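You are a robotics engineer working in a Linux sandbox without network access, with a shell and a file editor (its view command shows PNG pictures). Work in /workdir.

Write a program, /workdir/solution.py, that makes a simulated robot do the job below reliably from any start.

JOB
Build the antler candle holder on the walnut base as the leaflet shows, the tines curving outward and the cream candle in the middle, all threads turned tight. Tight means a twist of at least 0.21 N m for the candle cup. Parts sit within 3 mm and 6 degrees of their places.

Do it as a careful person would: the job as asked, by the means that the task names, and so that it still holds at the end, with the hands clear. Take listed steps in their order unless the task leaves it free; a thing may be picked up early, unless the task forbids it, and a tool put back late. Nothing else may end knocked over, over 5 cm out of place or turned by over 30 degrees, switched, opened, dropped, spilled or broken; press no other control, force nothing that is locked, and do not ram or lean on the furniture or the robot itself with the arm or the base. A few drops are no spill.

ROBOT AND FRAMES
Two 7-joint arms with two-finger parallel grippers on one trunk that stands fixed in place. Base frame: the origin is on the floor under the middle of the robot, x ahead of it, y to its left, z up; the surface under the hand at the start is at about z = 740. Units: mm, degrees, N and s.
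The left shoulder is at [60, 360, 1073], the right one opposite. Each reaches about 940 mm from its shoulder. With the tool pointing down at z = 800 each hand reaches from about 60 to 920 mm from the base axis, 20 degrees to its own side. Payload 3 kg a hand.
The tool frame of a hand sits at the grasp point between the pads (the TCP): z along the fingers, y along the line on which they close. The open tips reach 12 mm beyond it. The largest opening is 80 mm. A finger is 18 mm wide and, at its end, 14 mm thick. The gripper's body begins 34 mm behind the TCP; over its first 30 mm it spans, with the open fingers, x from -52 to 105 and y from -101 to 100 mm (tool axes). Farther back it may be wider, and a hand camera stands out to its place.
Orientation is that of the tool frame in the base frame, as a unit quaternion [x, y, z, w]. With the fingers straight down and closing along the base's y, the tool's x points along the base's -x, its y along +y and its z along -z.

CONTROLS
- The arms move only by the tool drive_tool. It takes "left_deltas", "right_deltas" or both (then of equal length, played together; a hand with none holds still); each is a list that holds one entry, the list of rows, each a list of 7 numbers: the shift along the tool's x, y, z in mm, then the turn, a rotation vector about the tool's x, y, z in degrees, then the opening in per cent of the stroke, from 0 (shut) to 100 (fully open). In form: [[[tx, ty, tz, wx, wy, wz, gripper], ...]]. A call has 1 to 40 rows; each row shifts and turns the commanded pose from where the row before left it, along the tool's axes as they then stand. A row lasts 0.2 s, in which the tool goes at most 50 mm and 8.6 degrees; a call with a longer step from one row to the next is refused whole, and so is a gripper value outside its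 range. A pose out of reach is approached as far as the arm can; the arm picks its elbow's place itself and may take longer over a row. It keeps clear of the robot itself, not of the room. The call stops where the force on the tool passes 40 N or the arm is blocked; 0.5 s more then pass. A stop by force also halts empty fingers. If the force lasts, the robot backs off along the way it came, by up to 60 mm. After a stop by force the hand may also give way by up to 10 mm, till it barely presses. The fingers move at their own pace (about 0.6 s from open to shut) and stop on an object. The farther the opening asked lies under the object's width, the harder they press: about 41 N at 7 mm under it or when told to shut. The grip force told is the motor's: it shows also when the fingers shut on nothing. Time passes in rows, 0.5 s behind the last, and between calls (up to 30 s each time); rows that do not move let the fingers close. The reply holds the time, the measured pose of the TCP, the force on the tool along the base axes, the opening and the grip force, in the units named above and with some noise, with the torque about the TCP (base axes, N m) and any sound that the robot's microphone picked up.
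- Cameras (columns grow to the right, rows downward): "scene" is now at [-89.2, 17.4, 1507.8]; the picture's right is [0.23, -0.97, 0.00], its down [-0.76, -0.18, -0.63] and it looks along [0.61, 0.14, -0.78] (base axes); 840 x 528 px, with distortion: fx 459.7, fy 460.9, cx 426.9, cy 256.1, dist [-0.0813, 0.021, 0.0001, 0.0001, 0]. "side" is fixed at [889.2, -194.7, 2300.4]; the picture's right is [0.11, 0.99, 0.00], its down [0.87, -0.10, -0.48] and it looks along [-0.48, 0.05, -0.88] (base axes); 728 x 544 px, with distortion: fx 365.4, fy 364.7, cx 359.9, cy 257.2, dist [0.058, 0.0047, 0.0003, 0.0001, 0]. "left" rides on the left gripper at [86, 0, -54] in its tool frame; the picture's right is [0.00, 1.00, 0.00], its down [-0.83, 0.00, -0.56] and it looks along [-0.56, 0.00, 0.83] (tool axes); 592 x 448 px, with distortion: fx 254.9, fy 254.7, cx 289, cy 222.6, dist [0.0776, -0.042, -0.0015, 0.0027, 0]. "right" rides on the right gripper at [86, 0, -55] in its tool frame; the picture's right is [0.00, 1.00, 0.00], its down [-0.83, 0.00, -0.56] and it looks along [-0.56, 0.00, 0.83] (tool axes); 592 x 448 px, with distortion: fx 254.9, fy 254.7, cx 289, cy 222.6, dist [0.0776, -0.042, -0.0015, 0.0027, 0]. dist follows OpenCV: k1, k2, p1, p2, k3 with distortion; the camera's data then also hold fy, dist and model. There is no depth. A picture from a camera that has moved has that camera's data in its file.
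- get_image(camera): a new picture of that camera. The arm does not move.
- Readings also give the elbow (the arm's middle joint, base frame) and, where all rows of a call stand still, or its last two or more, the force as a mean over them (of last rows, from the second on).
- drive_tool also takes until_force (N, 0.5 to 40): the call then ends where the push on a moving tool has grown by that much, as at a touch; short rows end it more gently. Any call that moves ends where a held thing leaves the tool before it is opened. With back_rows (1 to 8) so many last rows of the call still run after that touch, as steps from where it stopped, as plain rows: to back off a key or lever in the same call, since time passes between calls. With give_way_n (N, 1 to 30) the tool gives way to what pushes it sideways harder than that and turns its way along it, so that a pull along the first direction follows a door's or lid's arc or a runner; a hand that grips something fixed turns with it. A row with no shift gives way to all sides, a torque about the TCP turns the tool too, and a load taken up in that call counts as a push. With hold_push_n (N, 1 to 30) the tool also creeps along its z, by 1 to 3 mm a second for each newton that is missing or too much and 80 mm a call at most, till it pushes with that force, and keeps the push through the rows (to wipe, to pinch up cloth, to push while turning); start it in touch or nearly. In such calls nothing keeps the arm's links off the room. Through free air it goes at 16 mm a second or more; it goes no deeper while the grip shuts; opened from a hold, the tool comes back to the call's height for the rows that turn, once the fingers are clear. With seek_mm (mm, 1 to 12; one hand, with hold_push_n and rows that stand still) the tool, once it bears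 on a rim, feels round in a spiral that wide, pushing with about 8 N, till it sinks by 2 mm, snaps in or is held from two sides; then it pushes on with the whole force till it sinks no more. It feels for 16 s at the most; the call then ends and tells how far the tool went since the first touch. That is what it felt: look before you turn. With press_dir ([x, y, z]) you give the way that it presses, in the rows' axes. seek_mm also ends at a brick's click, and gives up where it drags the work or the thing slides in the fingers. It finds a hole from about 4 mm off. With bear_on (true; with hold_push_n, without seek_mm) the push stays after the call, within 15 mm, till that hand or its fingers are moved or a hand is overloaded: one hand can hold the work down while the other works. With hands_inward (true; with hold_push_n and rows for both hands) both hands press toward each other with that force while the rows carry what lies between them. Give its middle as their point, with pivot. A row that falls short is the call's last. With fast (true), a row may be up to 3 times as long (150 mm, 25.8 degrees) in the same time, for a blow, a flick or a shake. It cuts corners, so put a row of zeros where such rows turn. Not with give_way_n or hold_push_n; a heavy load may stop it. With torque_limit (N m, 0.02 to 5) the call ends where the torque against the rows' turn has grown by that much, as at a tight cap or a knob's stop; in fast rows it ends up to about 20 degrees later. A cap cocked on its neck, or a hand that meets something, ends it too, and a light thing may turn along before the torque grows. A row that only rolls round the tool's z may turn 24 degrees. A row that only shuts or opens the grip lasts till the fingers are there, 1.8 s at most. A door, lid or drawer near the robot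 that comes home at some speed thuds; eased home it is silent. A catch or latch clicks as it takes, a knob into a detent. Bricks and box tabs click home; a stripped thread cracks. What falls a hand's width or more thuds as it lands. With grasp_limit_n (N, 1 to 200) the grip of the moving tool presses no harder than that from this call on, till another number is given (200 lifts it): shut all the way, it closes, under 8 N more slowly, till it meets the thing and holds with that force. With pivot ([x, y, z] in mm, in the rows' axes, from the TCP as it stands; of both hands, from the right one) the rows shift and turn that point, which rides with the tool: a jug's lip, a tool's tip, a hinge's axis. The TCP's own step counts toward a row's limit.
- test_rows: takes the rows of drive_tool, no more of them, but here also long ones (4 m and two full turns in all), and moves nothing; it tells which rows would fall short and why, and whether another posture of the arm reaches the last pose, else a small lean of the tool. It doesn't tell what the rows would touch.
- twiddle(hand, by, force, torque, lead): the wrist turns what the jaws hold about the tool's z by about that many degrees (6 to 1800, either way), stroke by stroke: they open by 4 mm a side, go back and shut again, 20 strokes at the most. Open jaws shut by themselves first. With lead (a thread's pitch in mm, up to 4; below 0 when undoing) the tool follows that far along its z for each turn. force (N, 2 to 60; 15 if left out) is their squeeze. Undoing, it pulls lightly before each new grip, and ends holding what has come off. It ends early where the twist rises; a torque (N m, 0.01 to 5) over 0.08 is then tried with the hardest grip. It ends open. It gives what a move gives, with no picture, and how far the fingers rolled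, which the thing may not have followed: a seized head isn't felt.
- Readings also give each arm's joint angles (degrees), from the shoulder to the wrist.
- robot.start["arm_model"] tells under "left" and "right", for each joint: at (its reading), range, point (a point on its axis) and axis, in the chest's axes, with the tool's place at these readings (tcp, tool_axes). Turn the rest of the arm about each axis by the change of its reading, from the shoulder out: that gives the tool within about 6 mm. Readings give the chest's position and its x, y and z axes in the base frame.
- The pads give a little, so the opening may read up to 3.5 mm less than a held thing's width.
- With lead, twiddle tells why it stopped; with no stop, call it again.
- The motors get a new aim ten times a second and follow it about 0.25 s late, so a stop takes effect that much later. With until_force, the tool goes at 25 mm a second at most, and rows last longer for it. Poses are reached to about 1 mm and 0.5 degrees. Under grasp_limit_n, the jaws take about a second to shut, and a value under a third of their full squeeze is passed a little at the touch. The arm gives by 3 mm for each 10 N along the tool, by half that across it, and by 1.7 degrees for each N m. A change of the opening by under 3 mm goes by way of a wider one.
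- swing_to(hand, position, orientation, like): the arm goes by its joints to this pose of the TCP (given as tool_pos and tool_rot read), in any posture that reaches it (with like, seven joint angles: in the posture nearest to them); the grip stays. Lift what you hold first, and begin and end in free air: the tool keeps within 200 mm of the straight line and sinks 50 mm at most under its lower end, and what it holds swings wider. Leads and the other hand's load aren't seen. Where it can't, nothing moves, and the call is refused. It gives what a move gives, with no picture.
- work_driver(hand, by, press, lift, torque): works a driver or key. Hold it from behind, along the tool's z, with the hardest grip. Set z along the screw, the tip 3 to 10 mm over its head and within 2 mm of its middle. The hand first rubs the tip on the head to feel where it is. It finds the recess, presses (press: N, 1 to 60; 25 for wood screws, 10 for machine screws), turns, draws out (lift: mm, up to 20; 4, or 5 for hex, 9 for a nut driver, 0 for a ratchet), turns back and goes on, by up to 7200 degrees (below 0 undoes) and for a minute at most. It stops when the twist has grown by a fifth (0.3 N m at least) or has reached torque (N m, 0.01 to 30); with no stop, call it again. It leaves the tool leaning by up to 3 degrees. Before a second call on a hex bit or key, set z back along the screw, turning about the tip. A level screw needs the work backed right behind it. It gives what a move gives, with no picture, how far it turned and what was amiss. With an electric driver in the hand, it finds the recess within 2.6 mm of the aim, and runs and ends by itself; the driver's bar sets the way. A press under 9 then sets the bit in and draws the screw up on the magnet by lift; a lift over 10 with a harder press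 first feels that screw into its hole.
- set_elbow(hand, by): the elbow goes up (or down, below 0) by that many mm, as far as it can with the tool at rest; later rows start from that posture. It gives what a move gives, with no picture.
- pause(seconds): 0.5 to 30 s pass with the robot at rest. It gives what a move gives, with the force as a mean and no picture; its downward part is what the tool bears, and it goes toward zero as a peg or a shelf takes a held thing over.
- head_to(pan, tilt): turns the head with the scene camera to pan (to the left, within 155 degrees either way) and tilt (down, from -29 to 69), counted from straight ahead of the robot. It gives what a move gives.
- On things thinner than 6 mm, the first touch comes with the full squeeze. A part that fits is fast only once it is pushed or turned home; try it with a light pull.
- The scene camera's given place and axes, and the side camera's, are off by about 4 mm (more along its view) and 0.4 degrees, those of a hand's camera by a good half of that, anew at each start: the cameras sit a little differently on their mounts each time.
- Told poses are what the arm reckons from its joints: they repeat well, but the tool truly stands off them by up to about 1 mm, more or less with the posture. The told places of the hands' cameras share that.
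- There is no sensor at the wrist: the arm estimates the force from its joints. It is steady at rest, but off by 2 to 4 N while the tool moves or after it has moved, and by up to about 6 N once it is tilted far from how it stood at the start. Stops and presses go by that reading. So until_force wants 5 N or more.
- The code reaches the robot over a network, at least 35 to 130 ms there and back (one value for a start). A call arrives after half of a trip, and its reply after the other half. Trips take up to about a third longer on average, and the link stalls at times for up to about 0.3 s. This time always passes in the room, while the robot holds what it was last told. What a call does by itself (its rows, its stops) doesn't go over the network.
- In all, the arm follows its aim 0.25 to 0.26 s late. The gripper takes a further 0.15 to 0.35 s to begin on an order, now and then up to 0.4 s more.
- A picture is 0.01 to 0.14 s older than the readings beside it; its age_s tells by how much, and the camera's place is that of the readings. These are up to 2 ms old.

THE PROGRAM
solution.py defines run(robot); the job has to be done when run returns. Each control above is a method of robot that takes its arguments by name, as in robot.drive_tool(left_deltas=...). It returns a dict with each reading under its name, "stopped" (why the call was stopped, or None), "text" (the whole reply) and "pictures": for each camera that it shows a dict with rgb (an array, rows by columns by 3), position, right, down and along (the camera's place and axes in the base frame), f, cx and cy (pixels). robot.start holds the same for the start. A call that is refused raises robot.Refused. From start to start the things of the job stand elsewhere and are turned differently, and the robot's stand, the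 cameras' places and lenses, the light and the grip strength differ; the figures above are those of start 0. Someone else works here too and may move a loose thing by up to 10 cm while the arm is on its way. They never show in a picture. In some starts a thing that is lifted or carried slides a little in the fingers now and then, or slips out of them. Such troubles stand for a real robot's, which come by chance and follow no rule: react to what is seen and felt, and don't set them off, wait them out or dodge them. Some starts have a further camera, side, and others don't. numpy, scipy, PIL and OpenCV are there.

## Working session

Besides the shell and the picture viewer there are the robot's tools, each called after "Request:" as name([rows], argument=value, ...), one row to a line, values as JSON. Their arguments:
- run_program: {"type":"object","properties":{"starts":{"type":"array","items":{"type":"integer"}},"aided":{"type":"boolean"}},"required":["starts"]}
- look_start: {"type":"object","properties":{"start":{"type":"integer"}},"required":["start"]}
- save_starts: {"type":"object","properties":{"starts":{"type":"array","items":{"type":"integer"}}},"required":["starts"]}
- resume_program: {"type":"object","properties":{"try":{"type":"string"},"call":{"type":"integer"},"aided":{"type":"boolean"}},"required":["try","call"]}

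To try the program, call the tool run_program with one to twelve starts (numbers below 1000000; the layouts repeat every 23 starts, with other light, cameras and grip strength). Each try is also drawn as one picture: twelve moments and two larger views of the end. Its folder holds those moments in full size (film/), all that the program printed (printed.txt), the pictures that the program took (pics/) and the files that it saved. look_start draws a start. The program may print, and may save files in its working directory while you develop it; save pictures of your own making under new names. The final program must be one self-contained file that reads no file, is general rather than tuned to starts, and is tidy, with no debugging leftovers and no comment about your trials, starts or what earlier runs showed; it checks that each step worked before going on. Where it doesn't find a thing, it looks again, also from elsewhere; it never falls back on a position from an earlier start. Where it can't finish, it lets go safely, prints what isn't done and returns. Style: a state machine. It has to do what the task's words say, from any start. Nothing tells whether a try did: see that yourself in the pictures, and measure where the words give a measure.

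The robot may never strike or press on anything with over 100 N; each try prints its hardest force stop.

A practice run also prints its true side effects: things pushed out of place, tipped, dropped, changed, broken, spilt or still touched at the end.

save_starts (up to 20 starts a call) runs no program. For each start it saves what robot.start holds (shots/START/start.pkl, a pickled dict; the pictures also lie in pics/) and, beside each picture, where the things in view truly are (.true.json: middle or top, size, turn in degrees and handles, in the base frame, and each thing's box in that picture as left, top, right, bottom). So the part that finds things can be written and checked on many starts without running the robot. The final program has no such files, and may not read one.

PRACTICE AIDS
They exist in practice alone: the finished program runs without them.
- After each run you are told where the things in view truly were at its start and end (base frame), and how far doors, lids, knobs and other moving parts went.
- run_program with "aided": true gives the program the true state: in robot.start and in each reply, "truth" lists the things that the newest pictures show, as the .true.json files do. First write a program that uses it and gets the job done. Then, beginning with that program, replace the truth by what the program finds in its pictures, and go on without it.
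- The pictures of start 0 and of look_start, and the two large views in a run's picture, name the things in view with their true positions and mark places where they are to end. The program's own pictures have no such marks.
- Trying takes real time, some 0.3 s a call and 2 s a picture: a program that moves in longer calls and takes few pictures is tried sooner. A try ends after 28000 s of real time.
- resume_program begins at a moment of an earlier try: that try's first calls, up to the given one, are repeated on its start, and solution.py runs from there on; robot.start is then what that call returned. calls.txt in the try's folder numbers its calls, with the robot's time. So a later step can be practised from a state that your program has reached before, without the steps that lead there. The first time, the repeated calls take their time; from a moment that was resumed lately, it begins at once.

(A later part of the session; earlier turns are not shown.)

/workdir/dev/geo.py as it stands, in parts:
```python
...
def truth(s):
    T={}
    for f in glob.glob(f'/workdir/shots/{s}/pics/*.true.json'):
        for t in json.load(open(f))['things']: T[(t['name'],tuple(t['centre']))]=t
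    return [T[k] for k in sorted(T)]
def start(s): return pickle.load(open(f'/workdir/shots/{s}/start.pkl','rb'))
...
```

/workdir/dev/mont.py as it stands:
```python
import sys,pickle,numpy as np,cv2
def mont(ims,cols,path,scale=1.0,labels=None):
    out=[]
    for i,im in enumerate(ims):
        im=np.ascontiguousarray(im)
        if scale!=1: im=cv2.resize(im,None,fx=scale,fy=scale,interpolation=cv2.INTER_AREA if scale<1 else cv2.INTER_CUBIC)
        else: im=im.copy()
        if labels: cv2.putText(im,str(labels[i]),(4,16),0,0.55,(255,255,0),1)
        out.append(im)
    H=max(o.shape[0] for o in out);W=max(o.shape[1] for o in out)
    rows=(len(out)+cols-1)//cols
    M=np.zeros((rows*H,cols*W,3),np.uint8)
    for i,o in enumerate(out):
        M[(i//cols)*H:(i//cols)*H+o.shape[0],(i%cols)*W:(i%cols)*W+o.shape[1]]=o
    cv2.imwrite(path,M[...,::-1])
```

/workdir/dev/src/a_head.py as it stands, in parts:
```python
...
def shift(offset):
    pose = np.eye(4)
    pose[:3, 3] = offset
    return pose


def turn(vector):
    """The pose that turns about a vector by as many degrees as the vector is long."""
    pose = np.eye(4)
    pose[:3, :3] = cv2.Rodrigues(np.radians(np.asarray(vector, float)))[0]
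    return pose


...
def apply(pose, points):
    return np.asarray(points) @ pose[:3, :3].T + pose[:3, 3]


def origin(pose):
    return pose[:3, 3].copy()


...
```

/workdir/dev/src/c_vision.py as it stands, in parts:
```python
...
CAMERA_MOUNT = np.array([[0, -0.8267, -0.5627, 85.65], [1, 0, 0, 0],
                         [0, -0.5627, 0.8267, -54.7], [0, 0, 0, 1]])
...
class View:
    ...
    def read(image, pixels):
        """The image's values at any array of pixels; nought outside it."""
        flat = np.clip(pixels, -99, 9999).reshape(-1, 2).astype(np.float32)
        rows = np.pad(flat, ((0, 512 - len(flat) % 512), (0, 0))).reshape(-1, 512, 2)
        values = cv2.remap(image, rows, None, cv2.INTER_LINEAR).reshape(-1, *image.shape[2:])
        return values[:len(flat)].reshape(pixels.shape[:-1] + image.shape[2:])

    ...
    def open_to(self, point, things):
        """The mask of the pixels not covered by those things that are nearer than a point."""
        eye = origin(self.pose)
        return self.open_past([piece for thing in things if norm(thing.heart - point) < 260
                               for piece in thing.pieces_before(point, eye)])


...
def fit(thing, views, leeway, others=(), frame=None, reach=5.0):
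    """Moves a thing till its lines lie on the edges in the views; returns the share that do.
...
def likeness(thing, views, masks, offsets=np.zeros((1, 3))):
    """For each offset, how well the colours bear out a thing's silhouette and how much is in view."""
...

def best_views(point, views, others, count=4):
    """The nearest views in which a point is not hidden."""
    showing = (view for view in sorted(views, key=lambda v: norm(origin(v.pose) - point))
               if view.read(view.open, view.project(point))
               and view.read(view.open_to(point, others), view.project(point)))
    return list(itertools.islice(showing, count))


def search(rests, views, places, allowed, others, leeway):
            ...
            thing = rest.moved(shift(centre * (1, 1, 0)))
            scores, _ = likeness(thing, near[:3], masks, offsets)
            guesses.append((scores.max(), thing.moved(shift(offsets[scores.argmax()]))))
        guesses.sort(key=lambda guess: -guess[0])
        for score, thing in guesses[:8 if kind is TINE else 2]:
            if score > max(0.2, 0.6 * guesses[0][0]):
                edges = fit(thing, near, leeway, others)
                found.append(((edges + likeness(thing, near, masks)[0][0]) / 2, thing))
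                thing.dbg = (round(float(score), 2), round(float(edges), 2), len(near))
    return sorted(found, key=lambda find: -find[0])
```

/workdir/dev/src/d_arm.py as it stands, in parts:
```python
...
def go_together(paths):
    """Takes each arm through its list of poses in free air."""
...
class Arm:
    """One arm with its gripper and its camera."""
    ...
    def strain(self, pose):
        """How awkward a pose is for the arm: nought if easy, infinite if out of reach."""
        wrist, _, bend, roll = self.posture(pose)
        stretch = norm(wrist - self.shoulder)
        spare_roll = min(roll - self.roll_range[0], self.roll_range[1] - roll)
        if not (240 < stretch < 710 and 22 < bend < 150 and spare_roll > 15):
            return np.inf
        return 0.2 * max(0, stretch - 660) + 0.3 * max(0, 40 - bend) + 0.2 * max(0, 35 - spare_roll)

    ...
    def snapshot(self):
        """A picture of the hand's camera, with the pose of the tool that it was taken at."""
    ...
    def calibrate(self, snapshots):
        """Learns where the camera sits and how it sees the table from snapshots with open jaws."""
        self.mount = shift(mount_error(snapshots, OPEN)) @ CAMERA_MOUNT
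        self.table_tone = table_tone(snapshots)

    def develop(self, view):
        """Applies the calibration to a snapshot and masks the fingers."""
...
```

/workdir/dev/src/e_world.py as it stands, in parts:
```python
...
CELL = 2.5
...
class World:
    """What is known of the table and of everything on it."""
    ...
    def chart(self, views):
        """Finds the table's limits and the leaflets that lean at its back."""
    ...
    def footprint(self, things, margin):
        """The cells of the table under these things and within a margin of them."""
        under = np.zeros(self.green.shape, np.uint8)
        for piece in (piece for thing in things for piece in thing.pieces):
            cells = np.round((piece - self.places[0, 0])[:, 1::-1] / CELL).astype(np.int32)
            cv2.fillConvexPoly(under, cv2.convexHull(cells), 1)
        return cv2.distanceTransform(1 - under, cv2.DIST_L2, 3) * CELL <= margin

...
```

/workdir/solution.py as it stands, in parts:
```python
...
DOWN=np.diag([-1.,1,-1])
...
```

```bash
cd /workdir && ls runs/003_start0/pics | head -40; cat runs/009_start46/log.txt | cut -c1-220 | head -60
```

```text
000_left.json
000_left.png
000_right.json
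000_right.png
000_scene.json
000_scene.png
000_side.json
000_side.png
005_scene.json
005_scene.png
007_left.json
007_left.png
010_left.json
010_left.png
012_left.json
012_left.png
014_left.json
014_left.png
016_left.json
016_left.png
019_left.json
019_left.png
021_left.json
021_left.png
023_left.json
023_left.png
026_left.json
026_left.png
1 r drive  t 48.4 p [623.9, 17.4, 846.1] F [0.9, 0.2, 0.6] T [-0.01, 0.22, -0.14] w 40.2 0.1 q [31 39  3 97 -3 44 36] 
2 r drive  t 49.2 p [623.9, 17.6, 844.2] F [1.1, 0.0, 0.4] T [0.04, 0.17, 0.04] w 40.2 0.0 q [31 39  3 97 -3 44 36] 
3 r drive  t 51.4 p [624.1, 16.8, 844.2] F [0.2, 0.6, 0.7] T [-0.07, 0.24, -0.02] w 40.2 0.0 q [   5   45   34   95  -32   49 -118] 
4 r drive {'grasp_limit_n': 8} t 53.2 p [624.1, 17.2, 844.5] F [0.9, 0.9, 0.3] T [0.16, 0.18, -0.12] w 30.2 5.4 q [   5   45   34   95  -31   50 -118] 
5 r drive  t 57.3 p [625.3, 15.8, 844.6] F [1.5, -2.5, -0.4] T [-0.03, 0.1, -0.25] w 29.4 7.2 q [ 84  68 -67  92  67  68 119] 
[([625.0, 117.0, 797.0], -90.0), ([626.0, 18.0, 819.0], -67.0), ([625.0, 17.0, 797.0], -148.0)]
7 r drive  t 58.7 p [623.7, 17.0, 843.8] F [0.8, 1.0, -0.2] T [0.01, 0.09, -0.23] w 40.4 0.1 q [ 84  68 -67  92  67  68 119] 
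8 r drive  t 61.9 p [623.6, 16.8, 844.2] F [0.0, 0.7, 0.7] T [0.04, 0.11, -0.22] w 40.4 0.0 q [  62   44  -33   96   30   49 -154] 
9 r drive {'grasp_limit_n': 8} t 63.7 p [623.5, 17.0, 844.2] F [0.6, 1.3, 0.7] T [0.1, 0.2, -0.32] w 30.4 5.2 q [  62   44  -33   96   30   49 -154] 
10 r drive  t 66.7 p [623.5, 15.6, 843.4] F [0.1, -2.4, 0.2] T [0.13, 0.26, -0.21] w 30.4 5.4 q [ 84  68 -68  92  67  68 119] 
[([624.0, 116.0, 797.0], -90.0), ([624.0, 16.0, 819.0], -68.0), ([623.0, 16.0, 797.0], -149.0)]
12 r drive  t 67.8 p [623.4, 16.8, 843.4] F [0.7, -0.3, 0.9] T [0.08, 0.08, -0.22] w 40.2 0.1 q [ 84  68 -68  92  67  68 119] 
13 r drive  t 70.8 p [623.5, 17.1, 844.6] F [0.4, 1.1, 0.6] T [0.02, 0.18, -0.26] w 40.2 0.1 q [  62   45  -33   96   30   49 -154] 
14 r drive {'grasp_limit_n': 8} t 72.6 p [624.1, 15.8, 844.7] F [0.1, -1.9, 1.0] T [0.14, 0.15, -0.17] w 29.6 8.5 q [  62   45  -33   96   30   49 -154] 
15 r drive  t 75.7 p [623.6, 15.8, 843.7] F [-5.9, -3.0, 2.2] T [0.2, 0.08, -0.22] w 29.2 7.0 q [ 84  68 -68  92  67  68 119] 
[([624.0, 116.0, 797.0], -90.0), ([623.0, 17.0, 820.0], -68.0), ([623.0, 16.0, 797.0], -149.0)]
17 r drive  t 77.4 p [623.5, 15.8, 843.8] F [-0.6, 1.3, -1.2] T [0.03, 0.02, -0.25] w 40.2 0.0 q [ 84  68 -68  92  67  68 119] 
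18 r drive  t 80.4 p [624.0, 16.9, 844.4] F [-0.3, 0.7, 0.6] T [0.06, 0.04, -0.28] w 40.2 0.1 q [  62   45  -34   96   31   49 -154] 
19 r drive {'grasp_limit_n': 8} t 82.2 p [623.9, 16.0, 844.1] F [-0.8, -1.0, 0.5] T [0.14, 0.06, -0.16] w 30.4 5.7 q [  62   45  -34   96   31   49 -154] 
20 r drive  t 85.2 p [623.5, 16.5, 843.6] F [0.7, -1.3, 0.6] T [-0.01, 0.16, -0.25] w 30.4 6.1 q [ 84  68 -68  92  67  69 119] 
[([624.0, 117.0, 797.0], -90.0), ([623.0, 17.0, 819.0], -68.0), ([623.0, 16.0, 797.0], -149.0)]
22 r drive  t 86.4 p [623.5, 16.5, 843.6] F [0.9, 0.4, 0.8] T [0.06, 0.21, -0.05] w 40.2 0.1 q [ 84  68 -68  92  67  69 118] 
23 r drive  t 89.4 p [624.0, 16.5, 844.2] F [-0.1, 0.7, -0.1] T [-0.08, 0.01, -0.28] w 40.2 0.1 q [  62   45  -34   96   31   49 -155] 
24 r drive {'grasp_limit_n': 8} t 91.2 p [623.8, 16.2, 844.4] F [-0.1, 1.3, 0.4] T [-0.12, 0.08, -0.2] w 29.2 8.2 q [  62   45  -34   96   31   49 -154] 
25 r drive  t 94.2 p [623.8, 16.7, 843.5] F [-0.5, 0.1, 2.0] T [-0.08, 0.2, -0.2] w 29.2 7.8 q [ 84  68 -68  92  68  68 119] 
[([624.0, 117.0, 797.0], -90.0), ([624.0, 17.0, 819.0], -68.0), ([623.0, 16.0, 797.0], -149.0)]
27 r drive  t 95.5 p [623.8, 16.7, 843.5] F [0.0, 1.0, 0.0] T [-0.16, 0.15, -0.25] w 40.2 0.1 q [ 84  68 -68  92  68  68 119] 
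28 r drive  t 98.5 p [623.4, 17.2, 843.8] F [-0.1, 0.9, 0.7] T [-0.1, 0.0, -0.15] w 40.2 0.0 q [  63   45  -34   95   32   49 -155] 
29 r drive {'grasp_limit_n': 8} t 100.3 p [623.5, 16.8, 844.0] F [-0.3, -0.2, 0.4] T [0.05, 0.06, -0.18] w 30.2 4.8 q [  63   45  -34   95   32   49 -155] 
30 r drive  t 103.2 p [623.4, 17.3, 843.6] F [-2.4, 1.2, 0.0] T [-0.19, 0.01, -0.14] w 30.2 8.4 q [ 84  69 -68  92  68  69 119] 
[([625.0, 118.0, 797.0], -91.0), ([623.0, 18.0, 819.0], -69.0), ([623.0, 18.0, 797.0], -149.0)]
32 r drive  t 105.4 p [623.8, 16.9, 843.3] F [0.7, 1.3, -0.5] T [0.06, 0.13, -0.12] w 42.2 0.0 q [ 84  68 -68  92  68  69 118] 
33 r drive  t 108.9 p [623.6, 17.3, 844.4] F [-0.3, 0.2, -0.2] T [0.2, 0.09, -0.19] w 42.2 0.0 q [  63   45  -35   96   32   49 -155] 
34 r drive {'grasp_limit_n': 8} t 110.9 p [623.5, 17.5, 844.5] F [0.9, 2.8, -0.1] T [0.13, 0.21, -0.11] w 29.8 6.6 q [  63   45  -35   96   32   49 -155] 
35 r drive  t 113.9 p [623.6, 17.2, 843.2] F [-1.9, 0.5, 1.5] T [0.02, 0.12, -0.2] w 30.2 7.1 q [ 84  69 -68  92  68  69 119] 
[([626.0, 118.0, 797.0], -92.0), ([624.0, 18.0, 819.0], -69.0), ([623.0, 17.0, 797.0], -150.0)]
37 r drive  t 115.2 p [623.7, 17.2, 843.2] F [-0.1, 1.0, 0.2] T [-0.05, 0.1, -0.1] w 40.0 0.1 q [ 84  69 -68  92  68  69 119] 
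38 r drive  t 117.5 p [624.0, 17.0, 844.1] F [0.1, 1.8, 0.5] T [0.06, 0.12, -0.02] w 40.0 0.0 q [ 74  53 -49  94  46  56 -74] 
   TQ [-0.11, -0.13, -0.14, -0.14, -0.18, -0.21] -0.15
[-0.14, -0.23, -0.15, -0.14]
49 r drive {'grasp_limit_n': 8} t 147.2 p [623.4, 17.1, 844.0] F [-2.0, 1.7, 0.3] T [-0.04, 0.09, -0.17] w 30.2 5.9 q [ 74  53 -49  94  46  56 -74] 
   TQ [-0.15, -0.17, -0.14] -0.15
53 r drive {'hold_push_n': 4.0, 'torque_limit': 1} t 154.1 p [623.2, 17.2, 843.0] F [-2.8, 1.1, 4.6] T [-0.1, 0.26, -0.03] w 30.4 9.7 q [ 75  54 -51  94  48  56 -51] 
   TQ [-0.02, -0.07, -0.09] -0.06
57 r drive  t 160.6 p [623.7, 17.7, 843.1] F [-0.3, 1.8, 3.9] T [-0.16, 0.22, 0.01] w 29.8 8.4 q [ 76  55 -52  94  50  57 -39] 
   TQ [-0.03, -0.05, -0.03] -0.04
[([626.0, 118.0, 797.0], -92.0), ([624.0, 18.0, 819.0], -69.0), ([623.0, 17.0, 797.0], -150.0)]
62 r drive  t 167.1 p [623.7, 17.6, 843.1] F [1.1, -0.3, 0.6] T [-0.17, 0.2, -0.09] w 39.8 0.1 q [ 76  55 -52  94  50  57 -39] 
   TQ [-0.1, -0.1, -0.12] -0.11
66 r drive  t 172.6 p [623.8, 16.6, 844.9] F [0.6, -0.8, 0.5] T [-0.02, 0.26, -0.08] w 39.8 0.0 q [ 76  54 -52  94  50  57 -39] 
67 r drive  t 173.4 p [623.9, 16.6, 844.9] F [0.5, -0.7, 0.5] T [0.03, 0.22, -0.09] w 39.8 0.0 q [ 76  54 -52  94  50  57 -39] 
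68 r drive {'grasp_limit_n': 14} t 174.8 p [623.9, 17.3, 844.5] F [1.2, -0.3, 0.2] T [0.16, 0.14, -0.13] w 29.6 13.8 q [ 76  54 -52  94  50  57 -39] 
   TQ [-0.28, -0.23, -0.19] -0.23
72 r drive {'hold_push_n': 7.0, 'torque_limit': 0.4} t 182.1 p [624.2, 17.4, 841.8] F [-0.1, 1.2, 6.1] T [0.03, 0.07, 0.03] w 30.2 15.5 q [ 77  56 -53  93  52  58 -16] 
   TQ [-0.04, -0.21, -0.2] -0.15
76 r drive  t 188.7 p [624.2, 17.2, 841.3] F [-2.2, 0.1, 4.1] T [0.05, -0.06, 0.25] w 29.4 12.3 q [ 77  57 -54  93  53  58  -5] 
   TQ [0.16, 0.18, 0.15] 0.16
[([626.0, 118.0, 797.0], -92.0), ([624.0, 18.0, 819.0], -69.0), ([623.0, 17.0, 797.0], -150.0)]
81 r drive  t 195.6 p [624.2, 17.2, 841.3] F [-0.7, 0.8, -0.4] T [0.0, -0.02, 0.0] w 40.4 0.1 q [ 77  57 -54  93  53  58  -4] 
   TQ [0.03, 0.02, 0.03] 0.03
```

View /workdir/v/sc0.png

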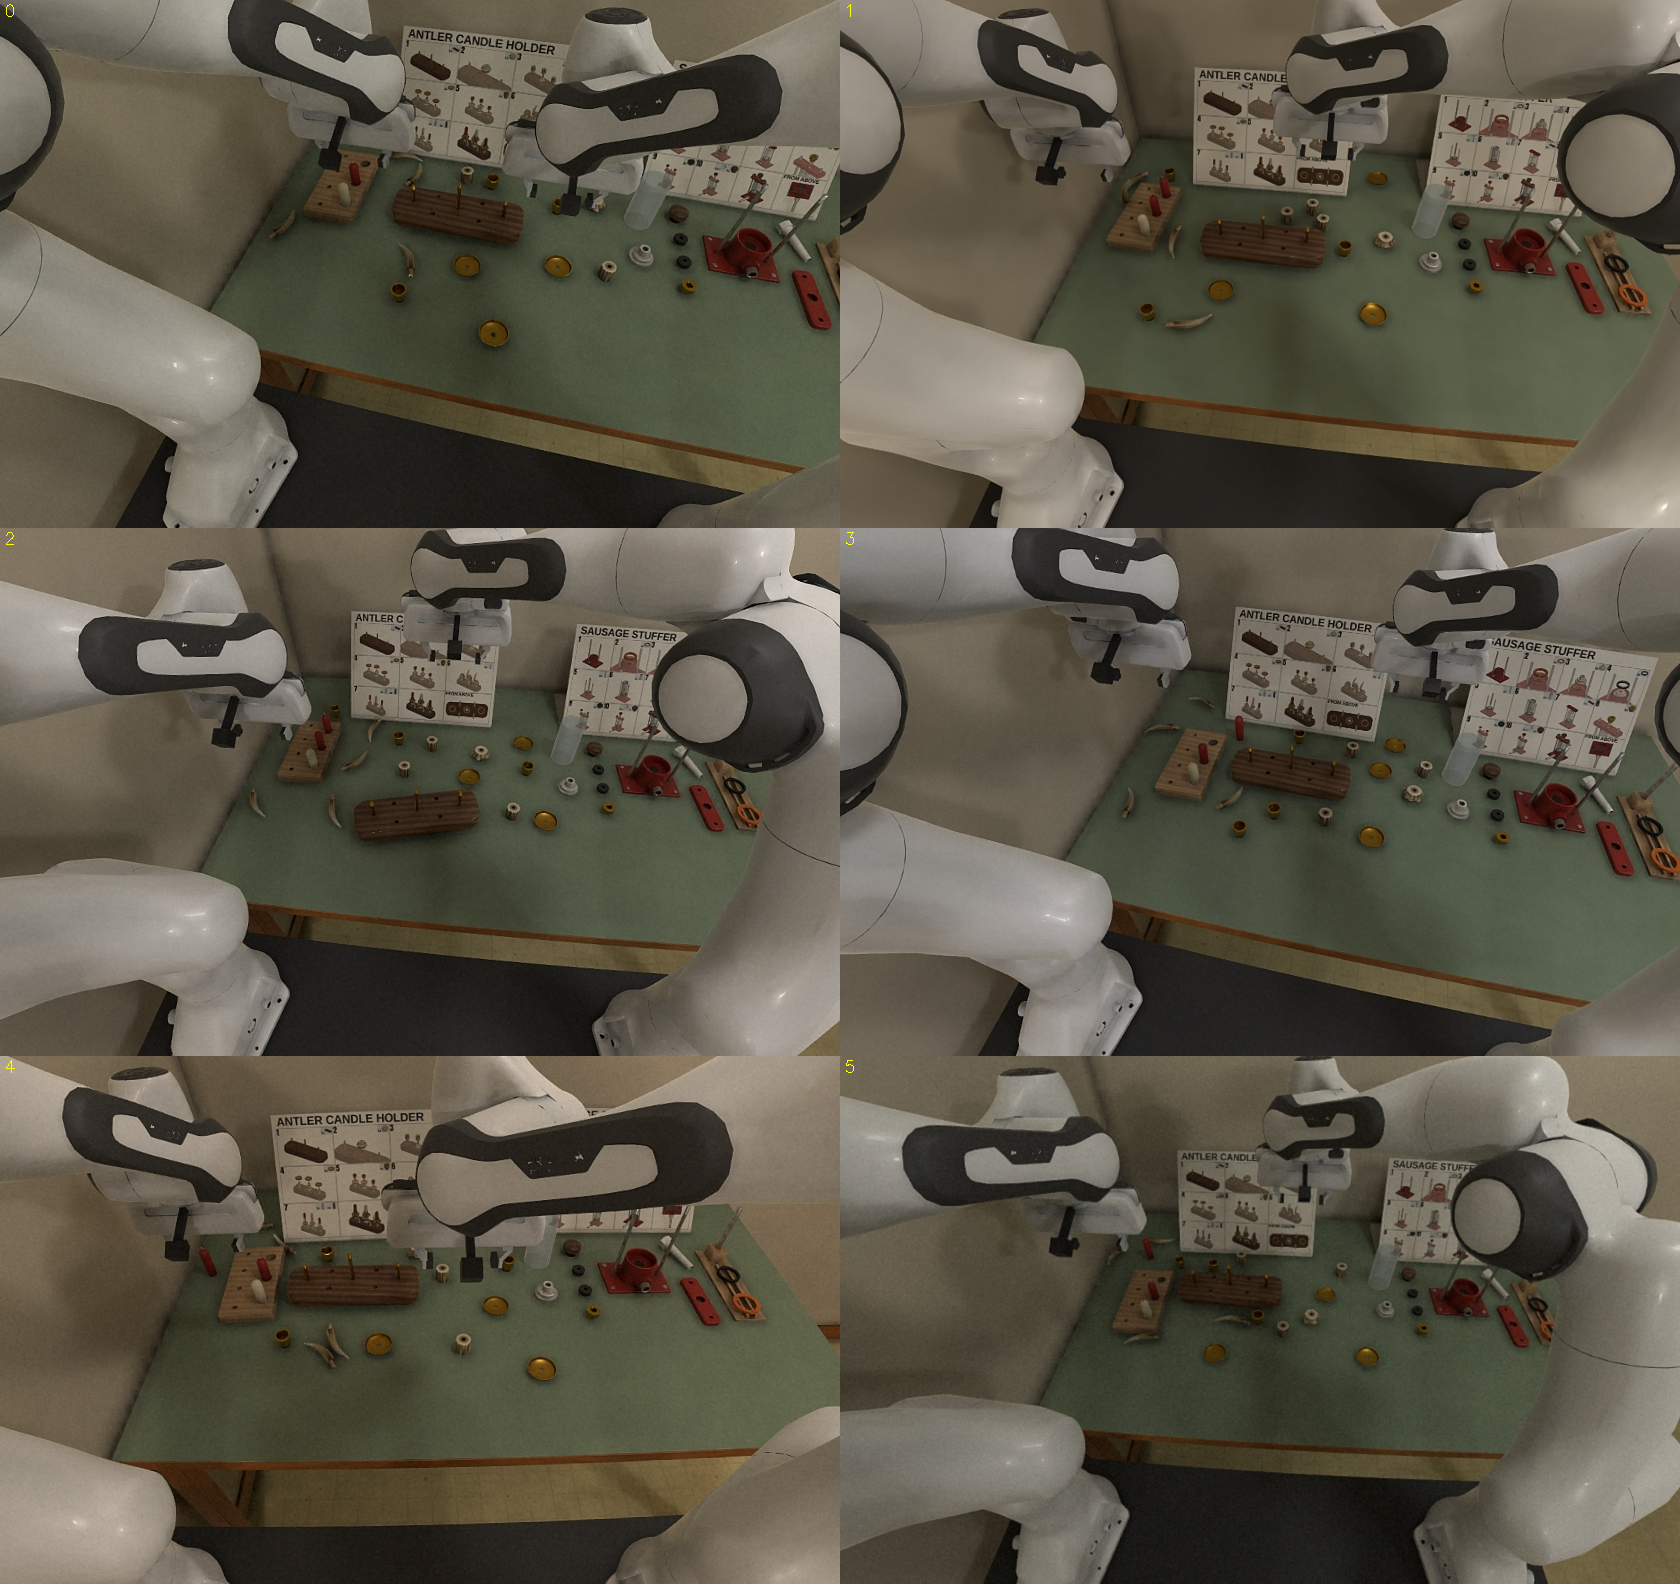

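```bash
cd /workdir && python -c "
import sys;sys.path.insert(0,'dev')
import glob,cv2
from mont import mont
F=sorted(glob.glob('runs/003_start0/pics/0[0-9][0-9]_[lr]*.png'))[2:]
print(F)
mont([cv2.imread(f)[::-1,::-1,::-1] for f in F],4,'v/a.png',.7,[f[-12:] for f in F])
"
```

```text
['runs/003_start0/pics/007_left.png', 'runs/003_start0/pics/010_left.png', 'runs/003_start0/pics/012_left.png', 'runs/003_start0/pics/014_left.png', 'runs/003_start0/pics/016_left.png', 'runs/003_start0/pics/019_left.png', 'runs/003_start0/pics/021_left.png', 'runs/003_start0/pics/023_left.png', 'runs/003_start0/pics/026_left.png']
```

View /workdir/v/a.png

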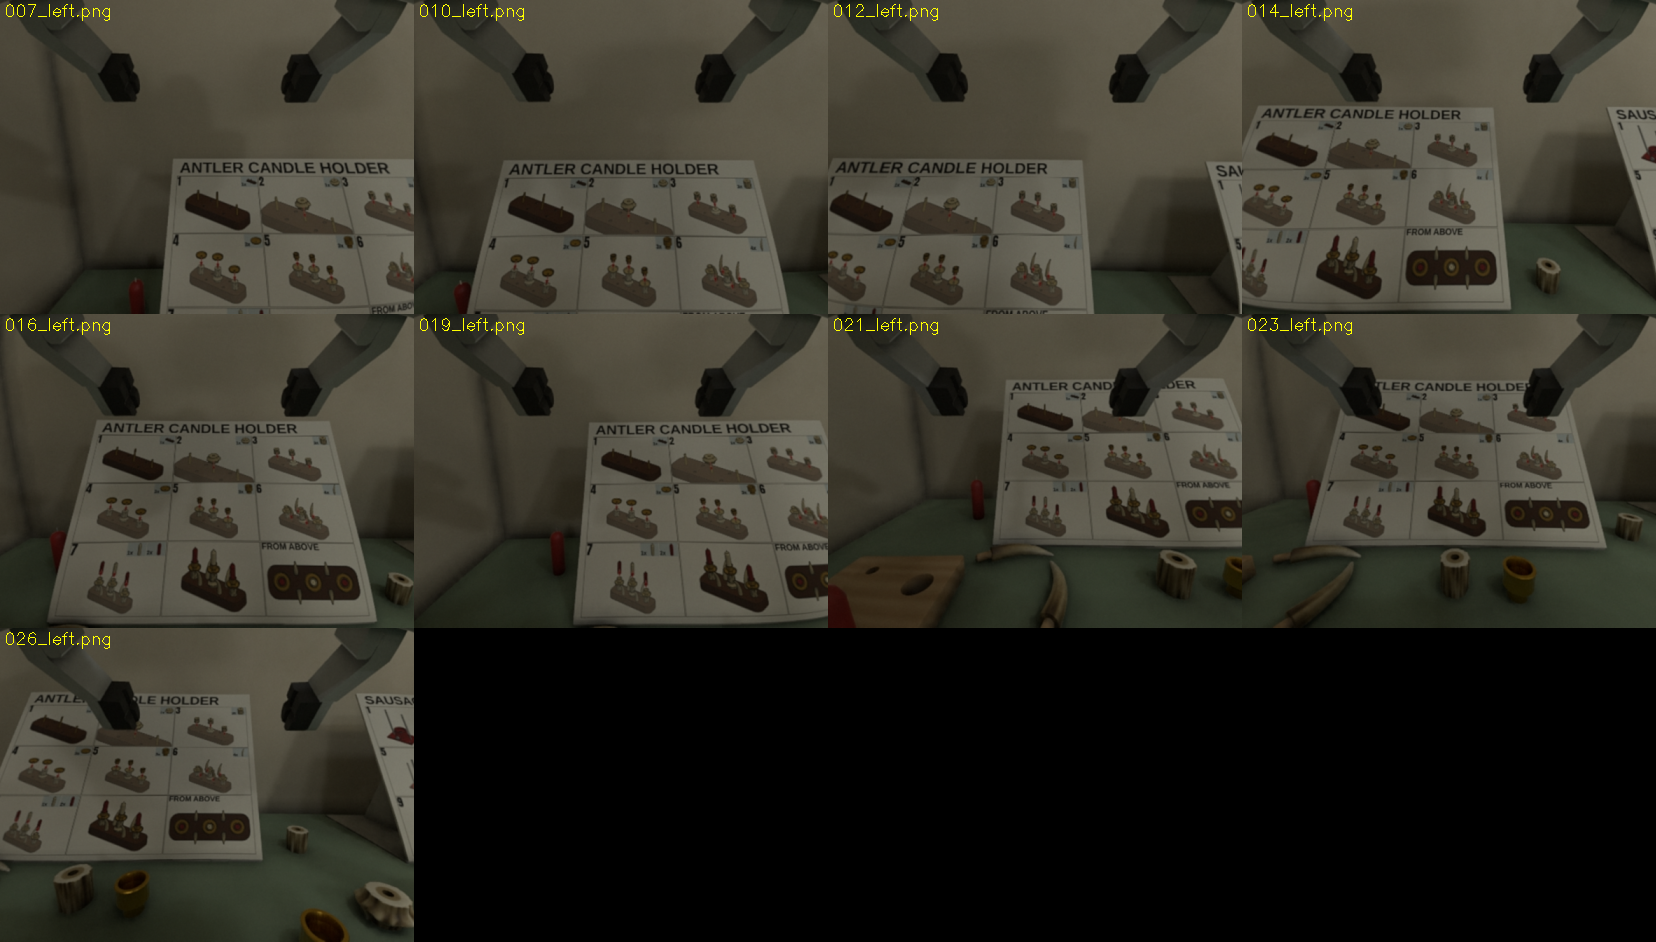

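```bash
cd /workdir && grep -n "until_force" runs/007_start46/log.txt | cut -c1-330; grep -n -B1 "until_force" runs/007_start46/log.txt | cut -c1-130 | head -12; cat runs/009_start46/printed.txt | head; head -5 runs/009_start46/calls.txt | cut -c1-200; python -c "
import sys;sys.path.insert(0,'dev')
from geo import *
d=start(0);print(d['arm_model']['left']['range']);print(d.keys());print(truth(0)[2]);print(truth(0)[-1])"
```

```text
8:9 r drive {'until_force': 6} t 17.7 p [624.3, 16.8, 812.0] F [0.3, -1.0, 0.8] T [0.34, 0.0, -0.19] w 29.8 27.8 q [32 42  1 97 -1 41 34] ["stopped in row 18 (right hand): the force on the tool changed by as much as was asked; the commanded pose now lies on the row's line, as far along as the tool got"]
17:20 r drive {'until_force': 6} t 32.9 p [624.0, 17.7, 828.2] F [0.3, 0.3, -0.3] T [-0.08, 0.22, 0.09] w 54.2 27.4 q [32 41  2 96 -3 44 36] ["stopped in row 8 (right hand): the force on the tool changed by as much as was asked; the commanded pose now lies on the row's line, as far along as the tool got"]
26:31 r drive {'until_force': 6} t 46.9 p [622.9, 17.0, 846.1] F [0.8, 0.1, -0.1] T [0.17, 0.09, -0.18] w 29.2 27.8 q [31 38  3 97 -3 44 36] ["stopped in row 6 (right hand): the force on the tool changed by as much as was asked; the commanded pose now lies on the row's line, as far along as the tool got"]
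45:53 l drive {'until_force': 6} t 203.6 p [623.9, 16.6, 909.5] F [0.8, 0.9, -0.7] T [-0.2, 0.11, 0.11] w 21.2 27.7 q [ 24  30   8 101  -5  49  34] ["stopped in row 4 (left hand): the force on the tool changed by as much as was asked; the commanded pose now lies on the row's line, as far along as the tool got"]
47:56 l drive {'until_force': 5} t 206.2 p [624.2, 16.0, 909.5] F [0.8, 0.7, 0.7] T [-0.07, 0.06, 0.0] w 21.2 27.6 q [ 25  30   8 101  -5  49  34] ["stopped in row 2 (left hand): the force on the tool changed by as much as was asked; the commanded pose now lies on the row's line, as far along as the tool got"]
48:57 l drive {'until_force': 8} t 208.0 p [623.7, 16.7, 909.5] F [1.1, 0.3, 0.3] T [-0.07, 0.05, -0.01] w 21.2 28.3 q [ 24  30   8 101  -5  49  34] ["stopped in row 6 (left hand): the force on the tool changed by as much as was asked; the commanded pose now lies on the row's line, as far along as the tool got"]
7-8 r drive  t 13.4 p [623.7, 16.7, 857.1] F [0.7, 0.9, -1.0] T [0.14, 0.0, -0.12] w 29.8 28.2 q [33 38  1 97 -1 46 34] 
8:9 r drive {'until_force': 6} t 17.7 p [624.3, 16.8, 812.0] F [0.3, -1.0, 0.8] T [0.34, 0.0, -0.19] w 29.8 27.8 q [32 42  1 97 -1
--
16-19 r drive  t 30.7 p [623.6, 18.1, 845.9] F [0.4, 0.5, -0.5] T [0.21, 0.08, -0.07] w 54.2 27.8 q [32 39  3 96 -3 46 36] 
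17:20 r drive {'until_force': 6} t 32.9 p [624.0, 17.7, 828.2] F [0.3, 0.3, -0.3] T [-0.08, 0.22, 0.09] w 54.2 27.4 q [32 41  2 96
--
25-30 r drive  t 45.2 p [623.4, 17.2, 856.9] F [0.7, 0.0, -0.8] T [0.13, 0.17, 0.0] w 29.2 28.4 q [31 38  3 97 -3 46 36] 
26:31 r drive {'until_force': 6} t 46.9 p [622.9, 17.0, 846.1] F [0.8, 0.1, -0.1] T [0.17, 0.09, -0.18] w 29.2 27.8 q [31 38  3 97
--
44-52 l drive  t 202.1 p [623.4, 16.4, 913.8] F [1.4, 0.4, -0.4] T [-0.12, 0.16, 0.07] w 21.2 28.1 q [ 24  30   8 101  -5  50  34]
45:53 l drive {'until_force': 6} t 203.6 p [623.9, 16.6, 909.5] F [0.8, 0.9, -0.7] T [-0.2, 0.11, 0.11] w 21.2 27.7 q [ 24  30   8
46-55 l drive {'hold_push_n': 15} t 205.2 p [624.4, 16.1, 909.3] F [-2.6, 1.6, 13.9] T [-0.01, 0.31, -0.06] w 21.2 28.1 q [ 25  30
1 1.2 s drive_tool
2 3.0 s drive_tool
3 5.1 s drive_tool
4 6.3 s drive_tool
5 6.3 s get_image
[[-164.0, 164.0], [-99.0, 99.0], [-164.0, 164.0], [6.0, 174.0], [-164.0, 164.0], [-33.0, 179.0], [-209.0, 119.0]]
dict_keys(['stopped', 'text', 't', 'left_tool_pos', 'left_tool_rot', 'left_contact_force', 'left_torque', 'left_gripper_width', 'left_gripper_force', 'left_joint angles', 'left_elbow', 'right_tool_pos', 'right_tool_rot', 'right_contact_force', 'right_torque', 'right_gripper_width', 'right_gripper_force', 'right_joint angles', 'right_elbow', 'chest position', 'chest axes', 'head pan, tilt', 'pictures', 'arm_model'])
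{'name': 'antler sleeve', 'centre': [866.0, -158.0, 757.0], 'size': [31.0, 29.0, 34.0], 'yaw': 159.0, 'tilt': 0, 'foot_top_z': [740.0, 774.0], 'box': [54, 320, 82, 345]}
{'name': 'walnut base', 'centre': [624.0, 117.0, 797.0], 'size': [290.0, 95.0, 113.0], 'yaw': -90.0, 'tilt': 0, 'foot_top_z': [740.0, 853.0], 'box': [62, 202, 281, 287]}
```

```bash
cd /workdir && python - <<'EOF'
import re
def sub(f,a,b):
    s=open(f).read();assert s.count(a)==1,(f,a,s.count(a));open(f,'w').write(s.replace(a,b))
f='dev/src/c_vision.py'
sub(f,"                thing.dbg = (round(float(score), 2), round(float(edges), 2), len(near))\n","")
sub(f,'''def best_views(''','''def locate(thing, views, leeway, others, radius=9.0):
    """Finds a thing again near where it was; returns the confidence, from 0 to 1."""
    masks = [view.open_to(thing.heart, others) for view in views]
    steps = np.arange(-radius, radius + 0.1, 1.5)
    offsets = box(steps, steps, (0,))
    scores, _ = likeness(thing, views, masks, offsets)
    thing.pose = shift(offsets[np.argmax(scores - 0.01 * norm(offsets, axis=1))]) @ thing.pose
    return (fit(thing, views, leeway, others) + likeness(thing, views, masks)[0][0]) / 2


def best_views(''')
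f='dev/src/d_arm.py'
sub(f,"22 < bend < 150 and spare_roll > 15","5 < bend < 150 and spare_roll > 25")
sub(f,"0.3 * max(0, 40 - bend) + 0.2 * max(0, 35 - spare_roll)","0.3 * max(0, 35 - bend) + 0.1 * max(0, 60 - spare_roll)")
f='dev/src/e_world.py'
sub(f,"cv2.DIST_L2, 3) * CELL <= margin","cv2.DIST_L2, 3) <= margin / CELL")
EOF
cat > dev/src/g_job.py <<'EOF'


# ----------------------------------------------------------------------------- the job

class State(enum.Enum):
    WAKE, SURVEY, END = range(3)


def overhead(x, y):
    """The tool's pose that puts the hand's camera high over a place, looking down and ahead."""
    tool = turn(15 * Y) @ DOWN
    return shift((x, y, TABLE + 370) - apply(tool, origin(CAMERA_MOUNT))) @ tool


class Job:
    def __init__(self, robot):
        self.robot = robot
        self.left, self.right = Arm(robot, "left"), Arm(robot, "right")
        self.world = World()

    def sweep(self):
        """Takes both cameras over the table and returns each arm's snapshots."""
        edge = self.world.edge
        snapshots = {self.left: [], self.right: []}
        for x, column in ((430, 1), (680, 1), (680, 0), (430, 0)):
            goals = {self.left: overhead(x, edge - 170 - 240 * column),
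                     self.right: overhead(x, edge - 620 - 210 * column)}
            for arm, goal in goals.items():
                while arm.strain(goal) > 5 and goal[0, 3] > 400:
                    goal[0, 3] -= 10
            go_together({arm: [goal] for arm, goal in goals.items()})
            for arm in goals:
                snapshots[arm].append(arm.snapshot())
        return snapshots

    def wake(self):
        first = self.left.snapshot()
        self.left.calibrate([first])
        self.world.chart([self.left.develop(first)])
EOF
cat > dev/tap.py <<'EOF'

# ===== development wrapper
import pickle,time,traceback,os
np.set_printoptions(suppress=True,precision=1,linewidth=200)
def log(*a):
    with open('log.txt','a') as f: print(*a,file=f)
class Tap:
    def __init__(s,robot): s._r=robot;s.start=robot.start;s.Refused=robot.Refused;s.n=0;s.rec=[];s.truth=None;s.t=0;s.last=robot.start
    def __getattr__(s,name):
        if name.startswith('_'): raise AttributeError(name)
        def call(**k):
            r=getattr(s._r,name)(**k);s.n+=1;s.rec.append((name,k,{a:b for a,b in r.items() if a!='pictures'}))
            if name=='get_image': s.truth=r.get('truth');log(s.n,'pic',k['camera']);return r
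            s.t=r['t'];s.last=r
            extra=[l[:110] for l in r['text'].split('\n') if not l.startswith(('left_','right_','left joints','right joints','chest','head','t:','stops so'))]
            for h in('left','right'):
                if h+'_deltas' in k or k.get('hand')==h or (name=='pause' and h=='left'):
                    log(s.n,h[0],name[:3],len(k.get(h+'_deltas',[[]])[0]),*['%s=%s'%(a[:9],b) for a,b in k.items() if 'deltas' not in a],'t',r['t'],'p',np.array(r[h+'_tool_pos']),'F',np.round(r[h+'_contact_force']).astype(int),'Tz',r[h+'_torque'][2],'w',r[h+'_gripper_width'],round(r[h+'_gripper_force']),'q',*np.round(r[h+'_joint angles']).astype(int),'ey',round(r[h+'_elbow'][1]),*extra)
            return r
        return call
EOF
cat > dev/t_survey.py <<'EOF'
def run(robot):
    robot=Tap(robot);j=Job(robot)
    j.wake();S=j.sweep()
    print(j.world.edge,os.path.exists('/workdir/dev/tap.py'),os.getcwd(),os.cpu_count())
    pickle.dump((robot.start,robot.rec),open('rec.pkl','wb'))
EOF
cat > dev/mk.sh <<'EOF'
#!/bin/bash
cd /workdir; cat dev/src/*.py > solution.py
if [ $# -gt 0 ]; then cat dev/tap.py >> solution.py; for f in "$@"; do cat dev/t_$f.py >> solution.py; done; fi
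python -c "import ast;ast.parse(open('solution.py').read())" && wc -l solution.py
EOF
chmod +x dev/mk.sh; dev/mk.sh survey
```

```text
1028 solution.py
```

Request:
run_program(starts=[1,2,3,5], aided=true)

```text
start 1: the program ran to its end; ended at 11 s after 13 calls; force stops 0; side effects: none; picture: runs/010_start1/film.png
truly, at the start (base frame, mm): walnut base middle [611.0, 105.0, 797.0], turned -90.0 degrees; knobbly antler crown middle [664.0, -183.0, 753.0], turned -119.0 degrees; antler sleeve middle [701.0, -32.0, 757.0], turned 78.0 degrees; drip pan middle [474.0, 181.0, 745.0], turned 73.0 degrees; candle middle [679.0, 383.0, 783.0], turned 85.0 degrees; antler sleeve middle [755.0, -4.0, 757.0], turned 69.0 degrees; drip pan middle [450.0, -149.0, 745.0], turned 24.0 degrees; candle middle [609.0, 389.0, 783.0], turned 85.0 degrees; antler sleeve middle [716.0, 58.0, 757.0], turned 129.0 degrees; drip pan middle [906.0, -179.0, 745.0], turned 23.0 degrees; candle middle [748.0, 377.0, 783.0], turned 85.0 degrees; antler tine middle [607.0, 319.0, 746.0], turned 66.0 degrees; antler tine middle [389.0, 232.0, 746.0], turned 175.0 degrees; antler tine middle [712.0, 465.0, 793.0], turned -180.0 degrees; antler tine middle [811.0, 490.0, 746.0], turned 35.0 degrees; candle cup middle [391.0, 319.0, 756.0], turned -137.0 degrees
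truly, at the end (base frame, mm): walnut base middle [611.0, 105.0, 797.0], turned -90.0 degrees; knobbly antler crown middle [664.0, -183.0, 753.0], turned -119.0 degrees; antler sleeve middle [701.0, -32.0, 757.0], turned 78.0 degrees; drip pan middle [474.0, 181.0, 745.0], turned 73.0 degrees; candle middle [679.0, 383.0, 783.0], turned 85.0 degrees; antler sleeve middle [755.0, -4.0, 757.0], turned 69.0 degrees; drip pan middle [450.0, -149.0, 745.0], turned 24.0 degrees; candle middle [609.0, 389.0, 783.0], turned 85.0 degrees; antler sleeve middle [716.0, 58.0, 757.0], turned 129.0 degrees; drip pan middle [906.0, -179.0, 745.0], turned 23.0 degrees; candle middle [748.0, 377.0, 783.0], turned 85.0 degrees; antler tine middle [607.0, 319.0, 746.0], turned 66.0 degrees; antler tine middle [389.0, 232.0, 746.0], turned 175.0 degrees; antler tine middle [712.0, 465.0, 793.0], turned -180.0 degrees; antler tine middle [811.0, 490.0, 746.0], turned 35.0 degrees; candle cup middle [391.0, 319.0, 756.0], turned -137.0 degrees
542.5 True /workdir/runs/010_start1 2

start 2: the program ran to its end; ended at 11 s after 13 calls; force stops 0; side effects: none; picture: runs/010_start2/film.png
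truly, at the start (base frame, mm): walnut base middle [472.0, 85.0, 797.0], turned -75.0 degrees; knobbly antler crown middle [703.0, -63.0, 753.0], turned 75.0 degrees; antler sleeve middle [507.0, -140.0, 757.0], turned -100.0 degrees; drip pan middle [761.0, -182.0, 745.0], turned -132.0 degrees; candle middle [669.0, 370.0, 783.0], turned 90.0 degrees; antler sleeve middle [617.0, 134.0, 757.0], turned 98.0 degrees; drip pan middle [495.0, -221.0, 745.0], turned -22.0 degrees; candle middle [599.0, 370.0, 783.0], turned 90.0 degrees; antler sleeve middle [721.0, 73.0, 757.0], turned -72.0 degrees; drip pan middle [617.0, -35.0, 745.0], turned -75.0 degrees; candle middle [739.0, 370.0, 783.0], turned 90.0 degrees; antler tine middle [474.0, 284.0, 746.0], turned 85.0 degrees; antler tine middle [478.0, 485.0, 746.0], turned 98.0 degrees; antler tine middle [777.0, 245.0, 746.0], turned 52.0 degrees; antler tine middle [645.0, 273.0, 746.0], turned -151.0 degrees; candle cup middle [834.0, 375.0, 756.0], turned -137.0 degrees
truly, at the end (base frame, mm): walnut base middle [472.0, 85.0, 797.0], turned -75.0 degrees; knobbly antler crown middle [703.0, -63.0, 753.0], turned 75.0 degrees; antler sleeve middle [507.0, -140.0, 757.0], turned -100.0 degrees; drip pan middle [761.0, -182.0, 745.0], turned -132.0 degrees; candle middle [669.0, 370.0, 783.0], turned 90.0 degrees; antler sleeve middle [617.0, 134.0, 757.0], turned 98.0 degrees; drip pan middle [495.0, -221.0, 745.0], turned -22.0 degrees; candle middle [599.0, 370.0, 783.0], turned 90.0 degrees; antler sleeve middle [721.0, 73.0, 757.0], turned -72.0 degrees; drip pan middle [617.0, -35.0, 745.0], turned -75.0 degrees; candle middle [739.0, 370.0, 783.0], turned 90.0 degrees; antler tine middle [474.0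, 284.0, 746.0], turned 85.0 degrees; antler tine middle [478.0, 485.0, 746.0], turned 98.0 degrees; antler tine middle [777.0, 245.0, 746.0], turned 52.0 degrees; antler tine middle [645.0, 273.0, 746.0], turned -151.0 degrees; candle cup middle [834.0, 375.0, 756.0], turned -137.0 degrees
540.0 True /workdir/runs/010_start2 2

start 3: the program ran to its end; ended at 11 s after 13 calls; force stops 0; side effects: none; picture: runs/010_start3/film.png
truly, at the start (base frame, mm): walnut base middle [624.0, 117.0, 797.0], turned -90.0 degrees; knobbly antler crown middle [632.0, -181.0, 753.0], turned -26.0 degrees; antler sleeve middle [512.0, 17.0, 757.0], turned -47.0 degrees; drip pan middle [488.0, -91.0, 745.0], turned -134.0 degrees; candle middle [616.0, 334.0, 783.0], turned 90.0 degrees; antler sleeve middle [746.0, -24.0, 757.0], turned -48.0 degrees; drip pan middle [800.0, -137.0, 745.0], turned -104.0 degrees; candle middle [546.0, 334.0, 783.0], turned 90.0 degrees; antler sleeve middle [717.0, -210.0, 757.0], turned -113.0 degrees; drip pan middle [697.0, -102.0, 745.0], turned 168.0 degrees; candle middle [741.0, 277.0, 778.0], turned -160.0 degrees; antler tine middle [459.0, 477.0, 746.0], turned -101.0 degrees; antler tine middle [530.0, 243.0, 746.0], turned -144.0 degrees; antler tine middle [864.0, 428.0, 746.0], turned -51.0 degrees; antler tine middle [726.0, 497.0, 746.0], turned -11.0 degrees; candle cup middle [765.0, 118.0, 756.0], turned -73.0 degrees
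truly, at the end (base frame, mm): walnut base middle [624.0, 117.0, 797.0], turned -90.0 degrees; knobbly antler crown middle [632.0, -181.0, 753.0], turned -26.0 degrees; antler sleeve middle [512.0, 17.0, 757.0], turned -47.0 degrees; drip pan middle [488.0, -91.0, 745.0], turned -134.0 degrees; candle middle [616.0, 334.0, 783.0], turned 90.0 degrees; antler sleeve middle [746.0, -24.0, 757.0], turned -48.0 degrees; drip pan middle [800.0, -137.0, 745.0], turned -104.0 degrees; candle middle [546.0, 334.0, 783.0], turned 90.0 degrees; antler sleeve middle [717.0, -210.0, 757.0], turned -113.0 degrees; drip pan middle [697.0, -102.0, 745.0], turned 168.0 degrees; candle middle [741.0, 277.0, 778.0], turned -160.0 degrees; antler tine middle [459.0, 477.0, 746.0], turned -101.0 degrees; antler tine middle [530.0, 243.0, 746.0], turned -144.0 degrees; antler tine middle [864.0, 428.0, 746.0], turned -51.0 degrees; antler tine middle [726.0, 497.0, 746.0], turned -11.0 degrees; candle cup middle [765.0, 118.0, 756.0], turned -73.0 degrees
540.0 True /workdir/runs/010_start3 2

start 5: the program ran to its end; ended at 11 s after 13 calls; force stops 0; side effects: none; picture: runs/010_start5/film.png
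truly, at the start (base frame, mm): walnut base middle [649.0, 142.0, 797.0], turned -91.0 degrees; knobbly antler crown middle [568.0, -83.0, 753.0], turned -104.0 degrees; antler sleeve middle [518.0, -9.0, 757.0], turned 40.0 degrees; drip pan middle [440.0, 157.0, 745.0], turned -153.0 degrees; candle middle [603.0, 346.0, 783.0], turned 90.0 degrees; antler sleeve middle [789.0, 126.0, 757.0], turned 71.0 degrees; drip pan middle [452.0, -222.0, 745.0], turned 57.0 degrees; candle middle [533.0, 346.0, 783.0], turned 90.0 degrees; antler sleeve middle [754.0, -177.0, 757.0], turned -169.0 degrees; drip pan middle [656.0, -127.0, 745.0], turned 57.0 degrees; candle middle [791.0, 416.0, 778.0], turned -160.0 degrees; antler tine middle [547.0, 125.0, 746.0], turned -36.0 degrees; antler tine middle [470.0, 351.0, 746.0], turned -17.0 degrees; antler tine middle [877.0, 408.0, 746.0], turned 156.0 degrees; antler tine middle [796.0, 525.0, 746.0], turned 36.0 degrees; candle cup middle [748.0, 206.0, 756.0], turned 122.0 degrees
truly, at the end (base frame, mm): walnut base middle [649.0, 142.0, 797.0], turned -91.0 degrees; knobbly antler crown middle [568.0, -83.0, 753.0], turned -104.0 degrees; antler sleeve middle [518.0, -9.0, 757.0], turned 40.0 degrees; drip pan middle [440.0, 157.0, 745.0], turned -153.0 degrees; candle middle [603.0, 346.0, 783.0], turned 90.0 degrees; antler sleeve middle [789.0, 126.0, 757.0], turned 71.0 degrees; drip pan middle [452.0, -222.0, 745.0], turned 57.0 degrees; candle middle [533.0, 346.0, 783.0], turned 90.0 degrees; antler sleeve middle [754.0, -177.0, 757.0], turned -169.0 degrees; drip pan middle [656.0, -127.0, 745.0], turned 57.0 degrees; candle middle [791.0, 416.0, 778.0], turned -160.0 degrees; antler tine middle [547.0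, 125.0, 746.0], turned -36.0 degrees; antler tine middle [470.0, 351.0, 746.0], turned -17.0 degrees; antler tine middle [877.0, 408.0, 746.0], turned 156.0 degrees; antler tine middle [796.0, 525.0, 746.0], turned 36.0 degrees; candle cup middle [748.0, 206.0, 756.0], turned 122.0 degrees
540.0 True /workdir/runs/010_start5 2
```

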